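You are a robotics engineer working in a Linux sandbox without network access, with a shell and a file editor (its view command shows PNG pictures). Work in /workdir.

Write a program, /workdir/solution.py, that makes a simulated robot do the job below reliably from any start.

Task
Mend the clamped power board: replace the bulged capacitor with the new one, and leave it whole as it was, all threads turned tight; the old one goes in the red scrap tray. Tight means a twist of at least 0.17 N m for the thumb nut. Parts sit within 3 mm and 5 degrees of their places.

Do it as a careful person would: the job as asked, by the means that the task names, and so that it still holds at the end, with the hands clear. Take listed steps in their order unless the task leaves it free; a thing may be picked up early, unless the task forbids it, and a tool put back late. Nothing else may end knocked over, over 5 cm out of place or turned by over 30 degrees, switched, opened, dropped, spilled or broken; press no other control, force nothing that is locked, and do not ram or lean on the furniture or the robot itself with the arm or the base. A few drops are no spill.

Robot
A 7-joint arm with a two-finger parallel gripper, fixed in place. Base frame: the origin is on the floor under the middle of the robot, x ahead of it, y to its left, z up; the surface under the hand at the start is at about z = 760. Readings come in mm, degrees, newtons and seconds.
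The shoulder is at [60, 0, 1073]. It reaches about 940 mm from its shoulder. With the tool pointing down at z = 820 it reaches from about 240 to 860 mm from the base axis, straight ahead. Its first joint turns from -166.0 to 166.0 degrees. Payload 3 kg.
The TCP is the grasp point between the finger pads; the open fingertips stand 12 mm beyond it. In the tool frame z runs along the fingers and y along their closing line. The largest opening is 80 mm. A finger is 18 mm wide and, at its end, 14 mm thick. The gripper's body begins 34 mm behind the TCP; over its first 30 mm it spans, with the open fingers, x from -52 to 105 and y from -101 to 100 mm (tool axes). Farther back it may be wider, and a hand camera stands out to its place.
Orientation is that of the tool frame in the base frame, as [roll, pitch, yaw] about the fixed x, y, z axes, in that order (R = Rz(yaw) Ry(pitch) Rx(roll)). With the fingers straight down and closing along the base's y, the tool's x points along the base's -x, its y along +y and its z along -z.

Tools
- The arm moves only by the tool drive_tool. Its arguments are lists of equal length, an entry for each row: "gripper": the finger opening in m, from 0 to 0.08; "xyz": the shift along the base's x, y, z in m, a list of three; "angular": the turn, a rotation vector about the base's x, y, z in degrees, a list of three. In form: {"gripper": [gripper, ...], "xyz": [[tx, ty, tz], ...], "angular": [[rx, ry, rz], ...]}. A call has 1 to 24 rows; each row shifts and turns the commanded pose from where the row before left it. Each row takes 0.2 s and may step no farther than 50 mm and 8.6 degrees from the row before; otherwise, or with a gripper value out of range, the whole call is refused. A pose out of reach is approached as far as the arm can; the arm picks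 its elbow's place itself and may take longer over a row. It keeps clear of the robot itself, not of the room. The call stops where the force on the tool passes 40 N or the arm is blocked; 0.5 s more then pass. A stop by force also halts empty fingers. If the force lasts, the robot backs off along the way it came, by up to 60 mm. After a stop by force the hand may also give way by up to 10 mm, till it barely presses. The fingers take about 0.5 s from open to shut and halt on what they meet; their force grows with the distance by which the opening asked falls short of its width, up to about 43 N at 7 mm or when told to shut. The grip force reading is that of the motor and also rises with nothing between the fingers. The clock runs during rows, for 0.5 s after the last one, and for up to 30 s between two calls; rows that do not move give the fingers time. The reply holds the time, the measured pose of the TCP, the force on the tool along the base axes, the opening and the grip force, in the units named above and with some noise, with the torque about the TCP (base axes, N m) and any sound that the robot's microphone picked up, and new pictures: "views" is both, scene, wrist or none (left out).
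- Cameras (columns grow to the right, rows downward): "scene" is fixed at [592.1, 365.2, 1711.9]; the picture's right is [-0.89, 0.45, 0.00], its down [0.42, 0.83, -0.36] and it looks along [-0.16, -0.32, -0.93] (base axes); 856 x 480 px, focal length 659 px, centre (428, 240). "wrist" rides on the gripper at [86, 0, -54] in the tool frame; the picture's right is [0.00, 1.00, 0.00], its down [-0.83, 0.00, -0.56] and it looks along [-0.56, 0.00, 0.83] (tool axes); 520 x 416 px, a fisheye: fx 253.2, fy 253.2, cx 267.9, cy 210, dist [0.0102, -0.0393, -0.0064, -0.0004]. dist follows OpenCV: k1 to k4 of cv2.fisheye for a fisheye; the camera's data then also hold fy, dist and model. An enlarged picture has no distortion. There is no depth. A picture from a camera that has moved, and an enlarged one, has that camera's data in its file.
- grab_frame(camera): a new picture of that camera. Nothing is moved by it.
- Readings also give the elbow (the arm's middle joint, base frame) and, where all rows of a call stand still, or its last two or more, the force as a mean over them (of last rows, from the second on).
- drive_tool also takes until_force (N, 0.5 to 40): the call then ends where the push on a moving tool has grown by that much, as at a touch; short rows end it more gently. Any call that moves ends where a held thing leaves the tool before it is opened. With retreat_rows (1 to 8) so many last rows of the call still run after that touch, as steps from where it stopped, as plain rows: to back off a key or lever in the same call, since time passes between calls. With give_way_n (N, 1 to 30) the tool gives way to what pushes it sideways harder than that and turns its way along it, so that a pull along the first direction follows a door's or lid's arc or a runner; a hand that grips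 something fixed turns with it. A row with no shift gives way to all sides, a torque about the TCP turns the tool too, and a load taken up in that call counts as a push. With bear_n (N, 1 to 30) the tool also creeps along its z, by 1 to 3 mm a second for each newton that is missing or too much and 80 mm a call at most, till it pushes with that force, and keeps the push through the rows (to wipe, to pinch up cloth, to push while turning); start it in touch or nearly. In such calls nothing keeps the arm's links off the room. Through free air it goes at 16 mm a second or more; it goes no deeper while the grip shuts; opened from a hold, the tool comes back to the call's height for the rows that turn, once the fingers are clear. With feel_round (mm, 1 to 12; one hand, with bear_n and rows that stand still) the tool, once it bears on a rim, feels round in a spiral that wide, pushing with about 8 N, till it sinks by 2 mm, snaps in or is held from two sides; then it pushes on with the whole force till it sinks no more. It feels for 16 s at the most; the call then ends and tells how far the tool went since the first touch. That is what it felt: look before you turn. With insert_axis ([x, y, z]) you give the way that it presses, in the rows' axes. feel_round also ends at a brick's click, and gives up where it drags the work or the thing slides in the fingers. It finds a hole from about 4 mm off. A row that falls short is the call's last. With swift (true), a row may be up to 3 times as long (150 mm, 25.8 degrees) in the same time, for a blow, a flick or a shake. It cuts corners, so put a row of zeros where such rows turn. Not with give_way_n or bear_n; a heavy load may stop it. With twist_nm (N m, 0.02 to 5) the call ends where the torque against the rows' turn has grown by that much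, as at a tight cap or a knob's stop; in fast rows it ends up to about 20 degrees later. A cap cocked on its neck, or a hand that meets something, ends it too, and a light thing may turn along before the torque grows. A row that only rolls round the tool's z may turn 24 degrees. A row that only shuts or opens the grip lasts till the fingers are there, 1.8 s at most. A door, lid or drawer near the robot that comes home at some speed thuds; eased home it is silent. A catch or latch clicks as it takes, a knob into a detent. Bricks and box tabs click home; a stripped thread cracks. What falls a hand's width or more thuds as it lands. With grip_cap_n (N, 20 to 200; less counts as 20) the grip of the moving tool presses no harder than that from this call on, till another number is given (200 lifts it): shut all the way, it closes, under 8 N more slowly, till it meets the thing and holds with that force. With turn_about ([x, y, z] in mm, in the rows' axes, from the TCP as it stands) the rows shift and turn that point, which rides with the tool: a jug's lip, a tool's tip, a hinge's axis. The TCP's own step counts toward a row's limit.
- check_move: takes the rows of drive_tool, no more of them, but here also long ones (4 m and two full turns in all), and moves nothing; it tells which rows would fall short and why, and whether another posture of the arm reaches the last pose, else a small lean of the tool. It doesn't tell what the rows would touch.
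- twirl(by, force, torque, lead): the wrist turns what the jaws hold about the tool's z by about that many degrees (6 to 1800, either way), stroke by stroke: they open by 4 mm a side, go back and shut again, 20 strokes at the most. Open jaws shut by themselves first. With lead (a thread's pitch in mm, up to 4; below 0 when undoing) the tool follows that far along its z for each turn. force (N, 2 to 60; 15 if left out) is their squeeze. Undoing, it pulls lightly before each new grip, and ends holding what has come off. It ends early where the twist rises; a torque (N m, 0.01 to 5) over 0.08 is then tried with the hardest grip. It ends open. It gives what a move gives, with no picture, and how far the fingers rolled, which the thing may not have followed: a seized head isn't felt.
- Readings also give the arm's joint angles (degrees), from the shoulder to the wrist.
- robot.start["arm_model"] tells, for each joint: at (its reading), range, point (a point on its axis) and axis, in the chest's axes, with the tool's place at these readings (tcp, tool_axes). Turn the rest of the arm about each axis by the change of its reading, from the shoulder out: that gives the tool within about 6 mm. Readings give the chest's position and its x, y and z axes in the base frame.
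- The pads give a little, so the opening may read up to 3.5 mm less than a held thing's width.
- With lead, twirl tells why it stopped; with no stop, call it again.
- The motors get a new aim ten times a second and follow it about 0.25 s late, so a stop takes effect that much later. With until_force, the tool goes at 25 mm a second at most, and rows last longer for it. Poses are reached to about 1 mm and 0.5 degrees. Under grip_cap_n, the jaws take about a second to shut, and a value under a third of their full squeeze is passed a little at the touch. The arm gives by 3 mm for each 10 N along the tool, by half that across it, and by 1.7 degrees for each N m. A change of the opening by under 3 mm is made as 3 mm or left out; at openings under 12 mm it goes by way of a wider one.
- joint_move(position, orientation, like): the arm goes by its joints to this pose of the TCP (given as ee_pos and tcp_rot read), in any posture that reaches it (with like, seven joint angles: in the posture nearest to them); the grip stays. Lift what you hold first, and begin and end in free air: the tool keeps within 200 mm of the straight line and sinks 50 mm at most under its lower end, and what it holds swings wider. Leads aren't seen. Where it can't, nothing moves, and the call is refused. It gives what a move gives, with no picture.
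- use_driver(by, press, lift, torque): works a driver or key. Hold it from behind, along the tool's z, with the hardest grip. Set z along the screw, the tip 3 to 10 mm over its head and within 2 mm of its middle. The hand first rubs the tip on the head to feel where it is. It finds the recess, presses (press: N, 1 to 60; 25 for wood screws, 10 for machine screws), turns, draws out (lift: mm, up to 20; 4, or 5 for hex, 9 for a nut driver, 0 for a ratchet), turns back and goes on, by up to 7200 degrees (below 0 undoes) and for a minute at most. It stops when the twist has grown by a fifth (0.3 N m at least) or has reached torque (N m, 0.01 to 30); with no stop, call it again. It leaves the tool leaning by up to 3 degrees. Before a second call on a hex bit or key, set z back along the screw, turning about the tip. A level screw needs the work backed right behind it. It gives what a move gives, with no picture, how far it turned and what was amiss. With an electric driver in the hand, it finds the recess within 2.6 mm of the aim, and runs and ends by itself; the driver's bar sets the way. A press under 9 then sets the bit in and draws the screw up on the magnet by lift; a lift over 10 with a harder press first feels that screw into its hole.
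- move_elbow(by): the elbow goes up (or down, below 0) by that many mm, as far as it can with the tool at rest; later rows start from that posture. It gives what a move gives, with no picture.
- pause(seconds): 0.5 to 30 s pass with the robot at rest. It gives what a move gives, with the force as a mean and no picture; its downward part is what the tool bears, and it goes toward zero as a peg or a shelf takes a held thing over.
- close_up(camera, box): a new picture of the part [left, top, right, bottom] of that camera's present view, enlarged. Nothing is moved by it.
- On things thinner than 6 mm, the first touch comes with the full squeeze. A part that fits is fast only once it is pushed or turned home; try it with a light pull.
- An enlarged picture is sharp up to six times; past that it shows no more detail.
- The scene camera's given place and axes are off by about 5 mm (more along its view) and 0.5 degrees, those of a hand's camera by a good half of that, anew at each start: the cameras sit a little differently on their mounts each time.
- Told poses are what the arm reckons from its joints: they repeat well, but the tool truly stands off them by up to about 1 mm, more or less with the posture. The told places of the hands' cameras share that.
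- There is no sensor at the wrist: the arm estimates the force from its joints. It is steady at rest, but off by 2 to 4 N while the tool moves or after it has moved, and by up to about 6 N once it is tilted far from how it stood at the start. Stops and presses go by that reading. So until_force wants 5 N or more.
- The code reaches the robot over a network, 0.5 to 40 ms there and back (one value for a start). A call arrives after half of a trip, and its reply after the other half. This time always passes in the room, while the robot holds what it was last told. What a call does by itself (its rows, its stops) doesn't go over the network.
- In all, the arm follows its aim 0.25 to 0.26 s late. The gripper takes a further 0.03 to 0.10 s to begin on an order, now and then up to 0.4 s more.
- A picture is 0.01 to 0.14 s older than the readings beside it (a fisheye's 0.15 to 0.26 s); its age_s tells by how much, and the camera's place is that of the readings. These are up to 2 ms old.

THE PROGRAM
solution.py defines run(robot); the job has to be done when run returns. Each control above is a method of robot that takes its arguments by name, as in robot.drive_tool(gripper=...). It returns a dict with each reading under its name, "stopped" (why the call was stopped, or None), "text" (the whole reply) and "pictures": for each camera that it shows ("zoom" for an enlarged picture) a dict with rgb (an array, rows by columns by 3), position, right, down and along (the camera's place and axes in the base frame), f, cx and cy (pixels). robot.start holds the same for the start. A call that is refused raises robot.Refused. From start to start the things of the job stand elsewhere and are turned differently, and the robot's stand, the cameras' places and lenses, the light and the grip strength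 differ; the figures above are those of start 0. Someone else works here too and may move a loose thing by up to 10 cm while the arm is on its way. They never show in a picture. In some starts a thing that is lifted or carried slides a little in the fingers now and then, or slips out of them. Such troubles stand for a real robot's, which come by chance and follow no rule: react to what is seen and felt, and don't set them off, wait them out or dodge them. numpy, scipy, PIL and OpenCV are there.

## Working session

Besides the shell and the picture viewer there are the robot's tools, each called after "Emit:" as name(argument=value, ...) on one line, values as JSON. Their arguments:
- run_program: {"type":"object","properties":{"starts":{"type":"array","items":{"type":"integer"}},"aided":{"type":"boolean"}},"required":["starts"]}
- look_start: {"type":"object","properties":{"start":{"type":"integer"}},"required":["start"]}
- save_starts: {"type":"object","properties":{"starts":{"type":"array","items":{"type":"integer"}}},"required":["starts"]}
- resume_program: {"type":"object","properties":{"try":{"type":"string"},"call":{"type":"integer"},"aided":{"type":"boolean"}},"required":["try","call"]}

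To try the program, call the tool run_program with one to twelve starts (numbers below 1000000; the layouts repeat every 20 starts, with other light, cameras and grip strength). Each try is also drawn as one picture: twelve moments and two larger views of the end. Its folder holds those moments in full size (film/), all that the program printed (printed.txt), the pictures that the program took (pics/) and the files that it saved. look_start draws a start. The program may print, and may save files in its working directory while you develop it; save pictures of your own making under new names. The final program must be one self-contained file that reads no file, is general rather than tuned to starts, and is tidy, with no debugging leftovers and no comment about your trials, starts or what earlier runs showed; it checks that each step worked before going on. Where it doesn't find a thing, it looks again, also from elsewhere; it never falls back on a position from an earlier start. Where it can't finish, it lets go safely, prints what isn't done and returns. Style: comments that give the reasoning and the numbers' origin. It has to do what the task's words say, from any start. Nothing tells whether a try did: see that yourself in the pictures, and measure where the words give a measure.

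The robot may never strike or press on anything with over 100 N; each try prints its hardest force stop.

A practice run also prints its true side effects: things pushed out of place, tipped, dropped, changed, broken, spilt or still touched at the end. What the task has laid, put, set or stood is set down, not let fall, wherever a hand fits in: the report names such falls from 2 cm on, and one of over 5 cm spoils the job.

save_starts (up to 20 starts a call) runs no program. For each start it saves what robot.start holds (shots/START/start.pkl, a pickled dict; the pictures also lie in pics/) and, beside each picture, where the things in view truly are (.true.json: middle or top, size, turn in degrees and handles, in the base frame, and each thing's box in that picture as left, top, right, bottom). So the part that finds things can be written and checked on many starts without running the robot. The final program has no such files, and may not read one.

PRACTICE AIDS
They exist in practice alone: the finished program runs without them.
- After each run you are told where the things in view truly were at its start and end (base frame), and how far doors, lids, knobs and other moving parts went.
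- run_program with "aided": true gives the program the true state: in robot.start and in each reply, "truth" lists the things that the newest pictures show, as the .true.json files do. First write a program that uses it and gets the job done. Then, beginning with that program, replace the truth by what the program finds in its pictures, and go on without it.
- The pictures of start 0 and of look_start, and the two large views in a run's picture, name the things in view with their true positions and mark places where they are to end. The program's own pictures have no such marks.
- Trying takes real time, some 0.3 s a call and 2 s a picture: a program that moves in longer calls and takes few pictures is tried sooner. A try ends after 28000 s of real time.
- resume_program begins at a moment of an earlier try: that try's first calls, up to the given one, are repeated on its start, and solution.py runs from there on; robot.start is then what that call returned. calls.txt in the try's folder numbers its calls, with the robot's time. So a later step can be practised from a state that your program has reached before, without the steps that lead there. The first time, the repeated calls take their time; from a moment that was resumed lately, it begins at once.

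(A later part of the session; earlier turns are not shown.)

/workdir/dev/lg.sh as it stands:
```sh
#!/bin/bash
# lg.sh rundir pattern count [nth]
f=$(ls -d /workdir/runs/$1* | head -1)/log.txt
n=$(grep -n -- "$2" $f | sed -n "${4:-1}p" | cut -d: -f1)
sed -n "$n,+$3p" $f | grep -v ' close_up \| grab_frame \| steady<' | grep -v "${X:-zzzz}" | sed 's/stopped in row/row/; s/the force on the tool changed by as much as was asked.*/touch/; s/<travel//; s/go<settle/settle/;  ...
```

```bash
cd /workdir; X="settle" dev/lg.sh 029_start8 "STEP bar lay" 44 | cut -c1-200; echo; X="settle" dev/lg.sh 029_start6 "STEP bar lay" 14 | cut -c1-200; echo;  X="settle" dev/lg.sh 029_start14 "STEP bar lay" 120 | grep "FIT\|TRUTH\|TROUBLE\|>>" | cut -c1-200; grep -n "limit at" runs/029_start11/log.txt | cut -c1-300
```

```text
==== STEP bar lay_bar after call 234
236 t626 go<view_from<overview<remember (-0.7 -15.3 280.8|-90.2 r0.2 p0.2) F [0.5, -0.4, -1.5] w 20.2 0.1 q7 0.5  
240 t630 go<view_from<face<is_still_at<find (-161.0 -100.1 111.3|-89.8 r0.4 p0.0) F [0.3, -1.7, 0.7] w 60.2 0.2 q7 20.7  
      FIT  bar_shape [242] (-160.5 -100.6 8.5|0.1 r0.3 p-0.3) d [0.15 0.22 0.15] hand [  -0.19   -0.29 -102.46] 0.87 {'end': 1.0, 'hole': 0.91, 'side': 0.85}
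    >> find bar (-160.5 -100.6 8.5|0.1 r0.3 p-0.3) mid [-160.44 -100.54    4.55] cpu 0.3
    >> tip_over False cpu 0.0
244 t636 go<take<fetch<lay_bar (-160.8 -100.4 111.8|0.2 r-0.1 p-0.2) F [0.3, -0.1, 1.2] w 40.3 0.1 q7 -57.2  
245 t640 feel<take<fetch<lay_bar (-160.2 -100.2 47.6|0.0 r-0.1 p-0.2) F [0.9, -1.3, 1.9] w 40.3 0.1 q7 -50.1  
      FIT  bar_shape [247, 248, 249] (-160.2 -99.9 8.4|0.2 r0.3 p-0.3) d [ 0.    0.04 -0.08] hand [ -0.05   0.33 -39.17] 0.44 {'end': 0.37, 'hole': 0.43, 'side': 0.46}
251 t646 feel<take<fetch<lay_bar (-160.6 -100.1 15.0|0.1 r0.5 p-0.1) F [-0.3, 0.0, 0.9] w 22.1 0.0 q7 -38.6  
252 t647 grip<lift<take<fetch<lay_bar (-160.6 -100.1 14.9|0.1 r0.5 p-0.1) F [-0.3, 0.0, 1.4] w 12.0 38.4 q7 -38.6  
      TRUTH hold-down bar(-161 -100 4|-0 t0)
253 t649 shift<lift<take<fetch<lay_bar (-160.5 -100.6 37.3|0.0 r0.4 p-0.1) F [0.1, -1.2, -1.8] w 12.0 37.9 q7 -46.0  
      TRUTH hold-down bar(-161 -100 26|-0 t0)
    >> take bar fitting w13.0 tool [0.  0.  6.5] [0. 0. 0.] cpu 2.6
255 t651 shift<lay_bar (-160.2 -100.2 114.8|0.1 r0.4 p-0.1) F [0.7, 0.2, -1.7] w 12.0 37.9 q7 -58.4  
      TRUTH hold-down bar(-161 -100 104|-0 t0)
256 t652 go<lay_bar (-1.0 -0.4 114.9|-0.3 r0.1 p0.2) F [-0.9, 0.3, 0.3] w 12.0 38.4 q7 -78.9  
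      TRUTH hold-down bar(-2 -1 104|-0 t0)
      FIT  bar_shape [258, 259, 260] (-0.5 -0.7 108.1|-0.1 r0.0 p0.3) d [-0.09  0.01  0.23] hand [ 0.69 -0.01 -6.93] 0.47 {'end': 0.17, 'hole': 0.53, 'side': 0.48}
!!! TROUBLE the bar doesn't show in the fingers as it should
262 t657 go<set_down<park (-159.6 -100.5 115.1|0.0 r0.4 p-0.1) F [1.6, -1.0, 0.7] w 12.0 38.0 q7 -60.2  
      TRUTH hold-down bar(-160 -100 104|-0 t0)
263 t662 feel<set_down<park (-159.7 -100.0 34.8|0.1 r0.4 p-0.1) F [0.1, -0.6, 1.3] w 12.0 38.4 q7 -48.9  
      TRUTH hold-down bar(-160 -99 24|-0 t0)
264 t665 feel<set_down<park (-159.8 -99.5 14.8|0.1 r0.4 p-0.1) F [0.0, 0.1, 3.0] w 12.0 38.3 q7 -41.8  row 13: touch
265 t666 grip<release<set_down<park (-159.8 -99.5 14.8|0.1 r0.4 p-0.1) F [0.3, 0.2, 1.1] w 15.8 0.1 q7 -41.8  
266 t667 grip<release<set_down<park (-159.8 -99.5 14.8|0.1 r0.4 p-0.1) F [0.4, 0.2, 1.0] w 21.8 0.2 q7 -41.8  
267 t668 shift<release<set_down<park (-160.5 -100.2 44.7|0.1 r0.4 p-0.1) F [-0.4, -0.7, -0.5] w 21.8 0.0 q7 -53.3  
    >> park bar(-159.4 -99.4 8.3|0.2 r0.2 p-0.3) cpu 1.3
269 t670 shift<view_from<face<is_still_at<find (-159.7 -99.7 112.9|0.1 r0.1 p0.3) F [-0.1, -0.2, -0.9] w 60.0 0.1 q7 -62.8  
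270 t673 go<view_from<face<is_still_at<find (-160.0 -99.9 111.2|-89.8 r0.1 p-0.2) F [0.2, -0.8, 0.7] w 60.0 0.0 q7 16.6  

==== STEP bar lay_bar after call 416
418 t1068 go<view_from<overview<remember (0.3 -14.9 280.5|-90.2 r0.1 p-0.0) F [-0.3, 0.4, 0.2] w 20.2 0.1 q7 -27.4  
422 t1072 go<view_from<face<is_still_at<find (199.8 123.3 276.0|-135.4 r0.2 p0.1) F [-0.4, -1.0, -0.8] w 60.2 0.0 q7 26.9  
423 t1077 feel<view_from<face<is_still_a (199.2 124.0 180.2|-135.2 r0.2 p0.2) F [0.8, 0.1, -0.1] w 60.2 0.1 q7 31.3  
424 t1081 feel<view_from<face<is_still_a (199.1 124.0 112.5|-135.2 r0.2 p0.2) F [0.1, -0.6, -1.8] w 60.2 0.1 q7 34.8  
      FIT  bar_shape [426] (198.8 123.5 9.5|-45.1 r8.3 p-0.4) d [-0.78 -0.19  0.49] hand [   0.88   -0.25 -103.1 ] 0.82 {'end': 1.0, 'hole': 0.73, 'side': 0.83}
    >> find bar (198.8 123.5 9.5|-45.1 r8.3 p-0.4) mid [199.28 123.86   5.5 ] cpu 0.4
    >> tip_over False cpu 0.0
!!! TROUBLE there is no room for the fingers at the bar
428 t1085 go<view_from<face<is_still_at<find (199.1 123.9 112.6|-135.2 r0.2 p0.2) F [0.0, -0.6, -1.8] w 60.2 0.1 q7 34.8  

      FIT  bar_shape [256] (220.2 -99.1 8.7|-0.3 r0.3 p-0.1) d [ 0.25 -0.15  0.39] hand [  -0.82    0.28 -103.46] 0.91 {'end': 1.0, 'hole': 0.71, 'side': 0.96}
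    >> find bar (220.2 -99.1 8.7|-0.3 r0.3 p-0.1) mid [220.21 -99.03   4.66] cpu 0.5
    >> tip_over False cpu 0.0
      FIT  bar_shape [261, 262, 263] (220.9 -98.9 8.2|-0.0 r0.3 p0.1) d [ 0.08  0.04 -0.31] hand [ -0.88   0.5  -39.68] 0.45 {'end': 0.5, 'hole': 0.41, 'side': 0.46}
      TRUTH hold-down bar(220 -98 27|0 t0)
    >> take bar fitting w13.0 tool [0.  0.  6.5] [  0.   0. 180.] cpu 3.1
      TRUTH hold-down bar(219 -89 6|1 t90)
!!! TROUBLE the bar slipped out of the fingers
      FIT  bar_shape [276, 280, 284] (221.8 -84.0 12.8|tilt 60 z->90.7 x->2.5) d [3.05 2.84 0.1 ] hand [  5.46  -5.98 -99.76] 0.51 {'end': 0.45, 'hole': 0.04, 'side': 0.6}
    >> recognise bar at (221.5 -99.4 8.0|-0.1 r0.0 p0.0) -> (221.8 -84.0 12.8|tilt 60 z->90.7 x->2.5) cpu 36.3
    >> find bar (221.8 -84.0 12.8|tilt 60 z->90.7 x->2.5) mid [221.84 -87.46  10.84] cpu 36.3
      TRUTH hold-down bar(220 -99 6|1 t90)
    >> tip_over True cpu 0.3
      FIT  bar_shape [294, 298, 302] (240.4 -106.2 31.5|tilt 85 z->93.1 x->3.6) d [ 3.23  0.83 -4.57] hand [-43.89 -16.64 -80.07] 0.46 {'end': 0.0, 'hole': 0.16, 'side': 0.54}
    >> recognise bar at (221.8 -87.5 8.0|2.5 r0.0 p0.0) -> None cpu 36.1
      FIT  bar_shape [312, 316, 320] (219.7 -94.2 8.4|tilt 75 z->90.7 x->-179.4) d [ 0.91 -3.23 -4.79] hand [  -0.34   -6.22 -103.26] 0.57 {'end': 0.75, 'hole': 0.29, 'side': 0.57}
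    >> recognise bar at (222.0 -104.0 8.0|-180.0 r0.0 p0.0) -> (219.7 -94.2 8.4|tilt 75 z->90.7 x->-179.4) cpu 34.3
    >> find bar (219.7 -94.2 8.4|tilt 75 z->90.7 x->0.6) mid [219.7  -98.03   7.3 ] cpu 73.1
      TRUTH hold-down bar(220 -85 6|1 t90)
    >> tip_over True cpu 0.3
      FIT  bar_shape [330, 334, 338] (221.2 -88.1 9.4|tilt 120 z->-89.2 x->2.3) d [ 2.84 -0.97 -0.85] hand [  -1.55    0.81 -102.74] 0.48 {'end': 0.33, 'hole': 0.15, 'side': 0.55}
    >> recognise bar at (219.7 -98.0 8.0|0.6 r0.0 p0.0) -> None cpu 31.4
      FIT  bar_shape [348, 352, 357] (220.5 -79.2 9.5|tilt 60 z->90.7 x->-179.1) d [-0.44  0.49  0.77] hand [   2.04   -3.37 -103.02] 0.64 {'end': 0.55, 'hole': 0.34, 'side': 0.7}
    >> recognise bar at (212.0 -94.0 8.0|-180.0 r0.0 p0.0) -> (220.5 -79.2 9.5|tilt 60 z->90.7 x->-179.1) cpu 31.5
    >> find bar (220.5 -79.2 9.5|tilt 60 z->90.7 x->0.9) mid [220.58 -82.65   7.5 ] cpu 65.2
      TRUTH hold-down bar(220 -94 6|1 t90)
    >> tip_over True cpu 0.4
112:98 t365 twirl<turn_nut<unscrew<take_off (-93.3 0.3 91.8|84.9 r0.3 p0.5) F [-4.6, 2.7, 5.7] w 21.8 23.1 q7 [49.3, -3.8, -71.3, 160.8, -9.5, 21.3, -188.0] {'fingers rolled': -361.0} the force on the tool passed its limit at 40 N (the readings are from after the stop); the commanded pose is n
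```

```bash
cd /workdir; ls; wc -l src/*.py dev/*; cat src/a_head.py src/b_vision.py
```

```text
__pycache__
dev
pics
runs
shots
solution.py
src
src_old_018
start0
      43 src/a_head.py
     261 src/b_vision.py
      90 src/c_shapes.py
     109 src/d_find.py
     188 src/e_bench.py
     134 src/f_arm.py
     372 src/g_worker.py
     284 src/h_job.py
       3 dev/cal013.pkl
      28 dev/e1.py
      30 dev/e10.py
      23 dev/e11.py
      23 dev/e2.py
      20 dev/e3.py
      53 dev/e4.py
      22 dev/e5.py
      22 dev/e6.py
      22 dev/e7.py
      18 dev/e8.py
       8 dev/e9.py
      97 dev/harness.py
       5 dev/lg.sh
      70 dev/lib0.py
   12718 dev/m0.png
   16684 dev/m1.png
   23649 dev/m2.png
   14788 dev/m3.png
      23 dev/meas.py
       5 dev/mk.sh
      10 dev/mont.py
      24 dev/ortho.py
       3 dev/pv.py
    1107 dev/sol_018.py
    7249 dev/t.png
      23 dev/t1.py
       9 dev/t10.py
      12 dev/t11.py
       5 dev/t12.py
      15 dev/t13.py
      22 dev/t14.py
      20 dev/t15.py
      25 dev/t2.py
      13 dev/t20.py
      31 dev/t3.py
      18 dev/t4.py
      12 dev/t5.py
      15 dev/t6.py
      16 dev/t7.py
      14 dev/t8.py
      22 dev/t9.py
      16 dev/tab.py
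      12 dev/tile.py
      19 dev/v.py
   78504 total
"""Mends the clamped power board.

The two thumb nuts are undone, the hold-down bar is lifted off, the bulged capacitor goes into
the red tray, the new one is pressed into its socket, and bar and nuts go back on.

The scene camera only tells roughly where the board is. All else is measured with the hand's
camera, by fitting the parts' outlines to its pictures. Its mount is calibrated on the nuts first.
Each part is looked at before it is taken and after it is put down. One that has slipped or has
been moved is searched for, picked up as it lies, and set right before it is used.

Lengths are in mm, angles in degrees, forces in N. The board's frame has its origin on the table
under the middle of the bar, x along the bar and y toward the board's tall parts. A part's frame
has its origin in the middle of its top face, and z pointing out of that face.
"""

from collections import namedtuple
from itertools import product

import cv2
import numpy as np
from scipy.optimize import least_squares
from scipy.spatial.transform import Rotation

TABLE = 760.0           # the height of the work surface, as given with the robot
TIP = 12.0              # the fingertips stand this far beyond the TCP

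# The sizes of the parts and their heights over the table, measured in close-up pictures.
STUD_X = 94.0           # the studs stand this far to each side of the board's origin
SOCKETS_X = (-52.0, 0.0, 52.0)
PCB_TOP, CAP_TOP, BAR_TOP, STUD_TOP, NUT_TOP = 30.0, 66.0, 74.0, 83.0, 88.0
NUT_HEIGHT, BAR_HEIGHT, CAP_HEIGHT, PIN_LENGTH = 14.0, 8.0, 36.0, 5.0
NUT_WIDTH, BAR_WIDTH, CAP_WIDTH, BAR_LENGTH = 24.0, 13.0, 25.0, 212.0
THREAD_LENGTH = 6.0     # a loose nut sits on its stud this far above its tight place
HOLDER_TOP, CAP_TOP_IN_HOLDER = 16.0, 46.0
TRAY_FLOOR, TRAY_RIM = 4.0, 30.0

# What else stands on and round the board, measured likewise: x from, to; y from, to; top.
FIXTURES = [(-128, 128, -51, 121, PCB_TOP),                             # the board in its frame
            (-126, -115, -26, 94, 34), (115, 126, -26, 94, 34),         # clamps
            (-60, -20, 82, 100, 55), (60, 79, 56, 103, 55),             # heat sinks
            (-98, -73, 68, 92, 44), (-3, 41, 56, 95, 55),               # transformers
            (94, 103, 52, 99, 40), (45, 76, -37, -30, 38),              # small capacitors, connector
            (-290, 70, 165, 330, 250)]                                  # the parts cabinet
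# ---------------------------------------------------------------- geometry

UP = np.array([0.0, 0.0, 1.0])
OVER = np.diag([1.0, -1.0, -1.0])       # a half turn about x


def turned(axis, degrees):
    return Rotation.from_euler(axis, degrees, degrees=True).as_matrix()


def wrap(degrees):
    return (degrees + 180.0) % 360.0 - 180.0


def unit(v):
    return v / np.linalg.norm(v, axis=-1, keepdims=True)


class Pose:
    """A rigid frame: origin p and axes R (columns), both given in its parent frame."""

    def __init__(self, p=(0, 0, 0), R=None):
        self.p = np.array(p, float)
        self.R = np.eye(3) if R is None else R

    def __call__(self, points):
        return np.asarray(points, float) @ self.R.T + self.p

    def __mul__(self, other):
        return Pose(self(other.p), self.R @ other.R)

    def inverse(self):
        return Pose(-self.R.T @ self.p, self.R.T)

    def shifted(self, by):
        return Pose(self.p + by, self.R)

    def nudged(self, step):
        """Shifted (mm) and turned (rotation vector, degrees) in its own axes."""
        return self * Pose(step[:3], Rotation.from_rotvec(step[3:], degrees=True).as_matrix())

    @property
    def yaw(self):
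        return np.degrees(np.arctan2(self.R[1, 0], self.R[0, 0]))

    @property
    def tilt(self):
        """The angle between its z and straight up."""
        return np.degrees(np.arccos(np.clip(self.R[2, 2], -1, 1)))

    def gap_to(self, other):
        """The distance and the angle between two poses."""
        return np.linalg.norm(self.p - other.p), np.degrees(Rotation.from_matrix(self.R.T @ other.R).magnitude())


def upright(p, yaw=0.0):
    return Pose(p, turned("z", yaw))


def hand_at(p, heading):
    """The tool with its fingers down and its x (the camera's side) toward the heading."""
    return Pose(p, turned("z", heading) @ OVER)


def heading_of(tool):
    """The heading that a leaning tool would have if it were stood up by the shortest way."""
    return np.degrees(np.arctan2(tool.R[1, 0] + tool.R[0, 1], tool.R[0, 0] - tool.R[1, 1]))


def levelled(R):
    """R, tipped by the shortest way till its steepest axis is vertical."""
    steepest = np.argmax(np.abs(R[2]))
    axis = R[:, steepest] * np.sign(R[2, steepest])
    return Rotation.from_quat([*np.cross(axis, UP), 1 + axis[2]]).as_matrix() @ R


def polar(radius, degrees, z):
    return np.array([radius * np.cos(np.radians(degrees)), radius * np.sin(np.radians(degrees)), z])


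def bearing(point):
    return np.degrees(np.arctan2(point[1], point[0]))


def grid(xs, ys, zs=(0.0,)):
    return np.stack(np.meshgrid(xs, ys, zs), axis=-1).reshape(-1, 3).astype(float)


def ring(radius, zs, n=12):
    return np.array([polar(radius, 360 * k / n, z) for k in range(n) for z in zs])


# ---------------------------------------------------------------- pictures

class View:
    """A picture with its camera; mount_error corrects the camera's told pose."""

    def __init__(self, picture, mount_error=np.zeros(6)):
        self.data = picture
        self.rgb = picture["rgb"].astype(np.float32)
        axes = np.column_stack([picture[k] for k in ("right", "down", "along")])
        self.told = Pose(picture["position"], Rotation.from_matrix(axes).as_matrix())
        self.camera = self.told.nudged(mount_error)
        self.focal = np.array([picture["f"], picture.get("fy", picture["f"])])
        self.centre = np.array([picture["cx"], picture["cy"]])
        self.blurred = {}

    def project(self, points):
        local = self.camera.inverse()(points)
        xy, z = local[..., :2], local[..., 2:]
        if self.data.get("model") == "fisheye":
            r = np.maximum(np.linalg.norm(xy, axis=-1, keepdims=True), 1e-9)
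            # The lens shows nothing past 1.25 rad, and its polynomial folds back there.
            a = np.arctan2(r, z)
            bent = a * np.polyval([*self.data["dist"][::-1], 1.0], a * a)
            xy = xy * np.where(a < 1.25, bent, 9.0) / r
        else:
            xy = xy / np.maximum(z, 1e-3)
        return xy * self.focal + self.centre

    def shows(self, pixels, margin=2):
        size = np.array(self.rgb.shape[1::-1])
        return np.all((pixels >= margin) & (pixels < size - margin), axis=-1)

    def sample(self, pixels, blur=0.7):
        """Colours at pixels (an array rows x columns x 2)."""
        if blur not in self.blurred:
            self.blurred[blur] = cv2.GaussianBlur(self.rgb, (0, 0), blur)
        # OpenCV has a pixel's middle at whole numbers, the camera's data at halves.
        at = np.clip(pixels - 0.5, -9999, 9999).astype(np.float32)
        return cv2.remap(self.blurred[blur], at, None, cv2.INTER_LINEAR, borderMode=cv2.BORDER_REPLICATE)

    def colours(self, points, blur=0.7):
        """Colours at a list of points in the room, and which of them lie in the picture."""
        pixels = self.project(points)
        return self.sample(pixels[None], blur)[0], self.shows(pixels)


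# ---------------------------------------------------------------- outlines

# Points of a part's outline with their tangents. Seen from the camera, the side to the
# right of the tangent is brighter (sign 1), darker (-1) or just different (0).
Edge = namedtuple("Edge", "name points tangents sign")


def arc(name, radius, centre, sign, middle=0.0, half=180.0, n=40):
    """A level arc, counterclockwise from above, so that its right side is the outside."""
    a = np.radians(middle + half * ((np.arange(n) + 0.5) * 2 / n - 1))
    out = np.column_stack([np.cos(a), np.sin(a), 0 * a])
    return Edge(name, np.add(centre, radius * out), np.cross(UP, out), sign)


def line(name, start, end, sign, n=16):
    points = np.linspace(start, end, n)
    return Edge(name, points, np.tile(unit(points[-1] - points[0]), (n, 1)), sign)


class Outline:
    """A shape's edges as one view shows them at one pose, flattened into arrays."""

    def __init__(self, view, shape, pose):
        edges = shape(pose.inverse()(view.camera.p))
        names = np.concatenate([[e.name] * len(e.points) for e in edges])
        signs = np.concatenate([[e.sign] * len(e.points) for e in edges])
        points = np.vstack([e.points for e in edges])
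        pixels = view.project(pose(points))
        along = view.project(pose(points + 0.1 * np.vstack([e.tangents for e in edges]))) - pixels
        seen = view.shows(pixels)
        along = along[seen]
        self.view, self.all_names = view, names
        self.names, self.signs, self.points, self.pixels = names[seen], signs[seen], points[seen], pixels[seen]
        self.normals = unit(np.column_stack([-along[:, 1], along[:, 0]]))

    def contrast(self, shifts, width):
        """The step in colour across each edge point, moved by shifts (points x tries x 2).
        It is taken relative to the brightness there, so that it doesn't depend on the light."""
        at = self.pixels[:, None] + shifts
        across = width * self.normals[:, None]
        right, left = self.view.sample(at + across, 0.6 * width), self.view.sample(at - across, 0.6 * width)
        step, signs = right - left, self.signs[:, None]
        size = np.where(signs == 0, np.sqrt((step ** 2).mean(axis=2)), signs * step.mean(axis=2))
        return size, size / (25.0 + 0.5 * (right + left).mean(axis=2))

    def matches(self, reach):
        """For each point: how far along its normal the picture's edge lies, and how clear it is."""
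        offsets = np.linspace(-reach, reach, 4 * int(reach) + 1)
        size, relative = self.contrast(self.normals[:, None] * offsets[:, None], max(1.2, reach / 6))
        peak = (size[:, 1:-1] >= size[:, :-2]) & (size[:, 1:-1] > size[:, 2:])
        clear = np.clip(relative[:, 1:-1], 0, None)
        clear = peak * clear / (clear + 0.15)
        best = np.argmax(clear * (1 - 0.5 * (offsets[1:-1] / reach) ** 2), axis=1)
        rows = np.arange(len(best))
        a, b, c = (size[rows, best + k] for k in range(3))
        fraction = np.clip(0.5 * (a - c) / np.minimum(a - 2 * b + c, -1e-6), -1, 1)
        clear = clear[rows, best]
        # Grain and shading give steps of a few percent; they don't count as edges.
        return offsets[best + 1] + fraction * (offsets[1] - offsets[0]), np.where(clear > 0.2, clear, 0.0)


def best_shift(view, shape, pose, reach):
    """Slides the outline over the picture by up to reach mm; gives the pose where it fits best."""
    outline = Outline(view, shape, pose)
    if len(outline.points) < 10:
        return pose, 0.0
    mm = np.linalg.norm(pose.p - view.camera.p) / view.focal[0]
    stride = max(1.0, round(reach / mm / 22))
    steps = np.arange(-reach / mm, reach / mm + stride, stride)
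    shifts = np.stack(np.meshgrid(steps, steps), axis=-1).reshape(1, -1, 2)
    relative = outline.contrast(shifts, max(1.2, stride))[1]
    score = (relative / (np.abs(relative) + 0.15)).sum(axis=0) / len(outline.all_names)
    # The pixel shift is turned into a level shift, as things lie on level surfaces.
    slope = (view.project(pose.p + np.eye(3)[:2]) - view.project(pose.p)).T
    shift = np.linalg.lstsq(slope, shifts[0, np.argmax(score)], rcond=None)[0]
    return pose.shifted([*shift, 0.0]), score.max()


class Fit:
    """Pulls a shape's outline onto the edges in one or more views. slack tells how far the
    pose may well be from the guess: mm along and degrees about its own axes, 0 for fixed."""

    def __init__(self, views, shape, guess, slack, reaches=(14, 10, 7, 5, 3, 3, 2)):
        slack = np.array(slack, float)
        free = np.eye(6)[slack > 0] * slack
        x = np.zeros(len(free))
        for reach in reaches:
            self.outlines = [Outline(view, shape, guess.nudged(x @ free)) for view in views]
            self.outlines = [o for o in self.outlines if len(o.points) >= 10]
            if not self.outlines:
                self.pose, self.share, self.shares = guess, 0.0, {}
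                return
            offsets, clear = map(np.concatenate, zip(*(o.matches(reach) for o in self.outlines)))
            slopes = np.column_stack([self.moved(guess.nudged(x @ free + 0.01 * unit(f))) * 100 * np.linalg.norm(f)
                                      for f in free])
            step = np.zeros(len(free))
            for _ in range(5):
                # Edge points err together, so each one counts as if it were good to 2 px only.
                weights = clear / (1 + ((offsets - slopes @ step) / (0.3 * reach)) ** 2) ** 2 / 4
                weighted = slopes.T * weights
                step = np.linalg.solve(weighted @ slopes + np.eye(len(free)), weighted @ offsets - x)
            x = x + step
        self.pose = guess.nudged(x @ free)
        on_edge = (clear > 0) & (np.abs(offsets - slopes @ step) < 1.5)
        names = np.concatenate([o.names for o in self.outlines])
        all_names = np.concatenate([o.all_names for o in self.outlines])
        self.share = on_edge.sum() / len(all_names)
        self.shares = {n: on_edge[names == n].sum() / (all_names == n).sum() for n in set(all_names)}

    def moved(self, pose):
        """How far the outlines' points go along their normals when the shape takes this pose."""
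        return np.concatenate([((o.view.project(pose(o.points)) - o.pixels) * o.normals).sum(axis=1)
                               for o in self.outlines])


def best_of(fits):
    return max(fits, key=lambda fit: fit.share)


def resting(pose, shift, height, tilt, turn):
    """The slack for a part that lies on something, whichever of its axes is the steepest."""
    steep = np.arange(3) == np.argmax(np.abs(pose.R[2]))
    return np.r_[np.where(steep, height, shift), np.where(steep, turn, tilt)]
```

```bash
cd /workdir; cat src/c_shapes.py src/d_find.py
```

```text
# A shape gives the edges that can be seen from a place (eye) in the part's own frame.

def overturned(shape, height, eye):
    """The edges of a shape that is given for the part's other end."""
    flip = Pose((0, 0, -height), OVER)
    return [edge._replace(points=flip(edge.points), tangents=edge.tangents @ OVER) for edge in shape(flip(eye))]


def faces(eye, least=15.0):
    """Whether the top face is seen steeply enough for what is on it to show."""
    return eye[2] > np.hypot(*eye[:2]) * np.tan(np.radians(least))


def barrel(eye, radius, top, foot, n):
    """The side of a cylinder: both flanks, with n points each, and the near half of both ends."""
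    near, side = bearing(eye), np.degrees(np.arccos(min(1.0, radius / np.hypot(*eye[:2]))))
    edges = [arc("rim", radius, (0, 0, top), 0, near, 70, 24)]
    if side > 45:
        edges += [arc("foot", radius, (0, 0, foot), 0, near, 0.75 * side, 24)]
        edges += [line("side", polar(radius, a, top - 2), polar(radius, a, foot + 2), 0, n)
                  for a in (near + side, near - side)]
    return edges


def nut_shape(eye):
    if eye[2] < -NUT_HEIGHT / 2:
        return overturned(nut_shape, NUT_HEIGHT, eye)
    edges = barrel(eye, 11.9, 0, -NUT_HEIGHT, 6)
    if eye[2] > 0:
        edges += [arc("rim", 11.9, (0, 0, 0), 0, bearing(eye) + 180, 70, 28)]
    if faces(eye):
        edges += [arc("hole", 3.19, (0, 0, 0), 1, n=32)]
    return edges


def cap_end_shape(eye):
    """A capacitor with nothing on its nearer end. Its edges are rounded by about 1 mm."""
    edges = barrel(eye, 12.43, -1, 1.2 - CAP_HEIGHT, 16)
    if eye[2] > 0:
        edges += [arc("rim", 11.8, (0, 0, 0), 0, bearing(eye) + 180, 60, 20)]
    return edges


def cap_shape(eye):
    """A capacitor, however it is spun. Its top shows a bright disc."""
    if eye[2] < -CAP_HEIGHT / 2:
        return overturned(cap_end_shape, CAP_HEIGHT, eye)
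    return cap_end_shape(eye) + [arc("disc", 10.1, (0, 0, 0), -1, n=42)] * int(faces(eye))


def keyed_cap_shape(eye):
    """An upright capacitor. The disc has 14 flat sides, which fix the spin finely; the stripe
    on the -y side tells which way the keyed pins point."""
    corners = [polar(10.26, k * 360 / 14, 0) for k in range(15)]
    edges = [line("disc", 0.85 * a + 0.15 * b, 0.15 * a + 0.85 * b, -1, 4) for a, b in zip(corners, corners[1:])]
    edges += [line("stripe", polar(12.43, angle, -27), polar(12.43, angle, -4), sign)
              for angle, sign in ((-108.6, 1), (-71.4, -1)) if abs(wrap(angle - bearing(eye))) < 60]
    return edges + cap_end_shape(eye)


def bar_shape(eye):
    """The edges are rounded, so the outline lies half a millimetre inside the corners."""
    if eye[2] < -BAR_HEIGHT / 2:
        return overturned(bar_shape, BAR_HEIGHT, eye)
    x, near = BAR_LENGTH / 2, np.copysign(BAR_WIDTH / 2, eye[1])
    sides = [(near, -0.5)] + [(-near, -0.5)] * int(eye[2] > 0) + [(near, 0.5 - BAR_HEIGHT)] * int(abs(eye[1]) > 30)
    if len(sides) == 1:
        sides += [(near, 0.5 - BAR_HEIGHT)]
    edges = [line("side", (2 - x, y, z), (x - 2, y, z), 0, 70) for y, z in sides]
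    if faces(eye):
        edges += [line("end", (end, -5, -0.5), (end, 5, -0.5), 0, 10) for end in (x, -x)]
        edges += [arc("hole", 3.75, (side * STUD_X, 0, 0), 1, n=28) for side in (1, -1)]
    else:
        edges += [line("end", (end, near, -1), (end, near, 1 - BAR_HEIGHT), 0, 10) for end in (x, -x)]
    return edges


def socket_shape(eye):
    """The white ring printed round the socket, and its three keyed holes."""
    edges = [arc("ring", 13.7, (0, 0, 0), 1, n=48), arc("ring", 14.6, (0, 0, 0), -1, n=48)]
    return edges + [arc("holes", 1.2, (x, y, 0.2), 1, n=12) for x, y in ((5, 0), (-5, 0), (0, 6))]


def recess_shape(eye):
    """The holder's round recess, and the well for the pins in its floor."""
    far = bearing(eye) + 180
    return [arc("rim", 13.25, (0, 0, 0), 0, n=48), arc("floor", 13.25, (0, 0, -6), 0, far, 70, 20),
            arc("well", 7.5, (0, 0, -6), 0, n=32)]


# ---------------------------------------------------------------- rough finding

class Plan:
    """What a view shows of a level square round centre, as seen from straight above."""

    def __init__(self, view, centre, half, cell, z):
        steps = np.arange(-half, half + cell, cell)
        x, y = np.meshgrid(centre[0] + steps, centre[1] + steps)
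        self.cell, self.points = cell, np.stack([x, y, np.full_like(x, z)], axis=-1)
        pixels = view.project(self.points)
        self.rgb = view.sample(pixels)
        # The fisheye's corners are black.
        self.seen = view.shows(pixels) & (self.rgb.max(axis=2) > 8)

    def mean_at(self, image, offsets):
        """For each cell, the mean of image at these offsets (mm) from it."""
        cells = np.round(offsets[:, :2] / self.cell).astype(int)
        pad, n = np.abs(cells).max(), len(image)
        padded = np.pad(image, pad, mode="edge")
        return sum(padded[pad + j:pad + j + n, pad + i:pad + i + n] for i, j in cells) / len(cells)


def blueness(rgb):
    return (rgb[..., 2] - rgb[..., 0]) / (rgb[..., 2] + rgb[..., 0] + 20)


def lightness(rgb):
    return np.log(rgb.mean(axis=-1) + 10)


def find_board(view, centre, half, cell, yaws):
    """The board's frame and a score up to 1. The board is known by the blue clamp frame round
    its golden face, and by the bright bar that ends in two dark nuts."""
    low = Plan(view, centre, half + 140, cell, TABLE + PCB_TOP)
    high = Plan(view, centre, half + 140, cell, TABLE + BAR_TOP + 4)
    blue = np.where(low.seen, np.clip(blueness(low.rgb), -0.2, 0.1), -0.05) / 0.3
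    light = lightness(high.rgb)
    across, along = np.linspace(-100, 100, 6), np.linspace(-25, 95, 5)
    frame = np.vstack([grid(across, (-45, 115)), grid((-121, 121), along)])
    face = np.vstack([grid(across, (-32, 45)), grid((-108, 108), along)])
    table = np.vstack([grid(across, (-66, 136)), grid((-144, 144), along)])
    best = (-np.inf, None)
    for yaw in yaws:
        turn = upright((0, 0, 0), yaw)
        rim = low.mean_at(blue, turn(frame)) - 0.5 * (low.mean_at(blue, turn(face)) + low.mean_at(blue, turn(table)))
        bar = high.mean_at(light, turn(grid(np.linspace(-70, 70, 8), (0,))))
        beside = high.mean_at(light, turn(grid(np.linspace(-70, 70, 4), (-18, 18))))
        nuts = np.maximum(*(high.mean_at(light, turn(grid((x - 6, x + 6), (-6, 6)))) for x in (STUD_X, -STUD_X)))
        # A board shows all three at once; other things show one or two at the most.
        signs = [np.tanh(np.maximum(s, 0)) for s in (2 * rim, 2.5 * (bar - beside), bar - nuts)]
        score = np.cbrt(signs[0] * signs[1] * signs[2]) * high.seen
        at = np.unravel_index(np.argmax(score), score.shape)
        if score[at] > best[0]:
            best = (score[at], upright([*low.points[at][:2], TABLE], yaw))
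    return best


def patches(plan, mask):
    """The pose on the table and the sides of the box round each patch in mask."""
    mask = cv2.morphologyEx((mask & plan.seen).astype(np.uint8), cv2.MORPH_OPEN, np.ones((3, 3)))
    for patch in cv2.findContours(mask, cv2.RETR_EXTERNAL, cv2.CHAIN_APPROX_SIMPLE)[0]:
        (i, j), sides, angle = cv2.minAreaRect(patch)
        yield upright([*plan.points[0, 0, :2] + np.array([i, j]) * plan.cell, TABLE], angle), np.array(sides) * plan.cell


def find_reddish(view, centre, height, size):
    """The pose and the sides of the red or pink box of about this size that is nearest to centre.
    In both colours green is low against red and blue together, be the light warm or cool."""
    plan = Plan(view, centre, 400, 2, TABLE + height)
    red, green, blue = np.moveaxis(np.log(plan.rgb + 10), 2, 0)
    found = [(pose, sides) for pose, sides in patches(plan, (red + blue - 2 * green > 0.18) & (red > green))
             if np.abs(np.sort(sides) / size - 1).max() < 0.3]
    return min(found, key=lambda f: np.linalg.norm((f[0].p - centre)[:2]), default=None)


def warmth(rgb):
    return np.log((rgb[..., 0] + 10) / (rgb[..., 2] + 10))


def find_wood(view, board):
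    """A plan of the table, and where it shows bare wood. The wood right in front of the board sets
    the measure: grey things and the floor are cooler than that by 0.4 and more."""
    plan = Plan(view, board.p, 400, 4, TABLE)
    wood = np.median(warmth(view.colours(board(grid(np.linspace(-150, 150, 30), (-65, -80, -95))))[0]))
    return plan, plan.seen & (warmth(cv2.blur(plan.rgb, (3, 3))) > wood - 0.24)


def find_changes(before, after, board, footprint, yaws):
    """The poses at which two views from the same place differ over this footprint, clearest first."""
    scores, poses = [], []
    # A part's middle is some 10 mm over what it lies on: the table, or the board.
    for height, on_board in ((10.0, False), (PCB_TOP + 10.0, True)):
        old, new = (Plan(view, board.p, 450, 2, TABLE + height) for view in (before, after))
        ratio = np.log((new.rgb + 20) / (old.rgb + 20))
        # The median takes out a change of exposure. Grain alone gives up to 0.06.
        ratio = np.abs(ratio - np.median(ratio[old.seen & new.seen], axis=0)).max(axis=2)
        changed = np.clip((ratio - 0.06) / 0.15, 0, 1) * (old.seen & new.seen)
        fits = np.array([new.mean_at(changed, upright((0, 0, 0), yaw)(footprint)) for yaw in yaws])
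        local = board.inverse()(new.points)
        x0, x1, y0, y1, _ = FIXTURES[0]
        inside = np.maximum(np.abs(local[..., 0] - (x0 + x1) / 2) - (x1 - x0) / 2,
                            np.abs(local[..., 1] - (y0 + y1) / 2) - (y1 - y0) / 2)
        score = fits.max(axis=0) * (inside < 15 if on_board else inside > -15)
        for at in zip(*np.nonzero((score > 0.25) & (score == cv2.dilate(score, np.ones((21, 21)))))):
            scores.append(score[at])
            poses.append(upright(new.points[at], yaws[np.argmax(fits[:, at[0], at[1]])]))
    return [poses[i] for i in np.argsort(scores)[::-1]]
```

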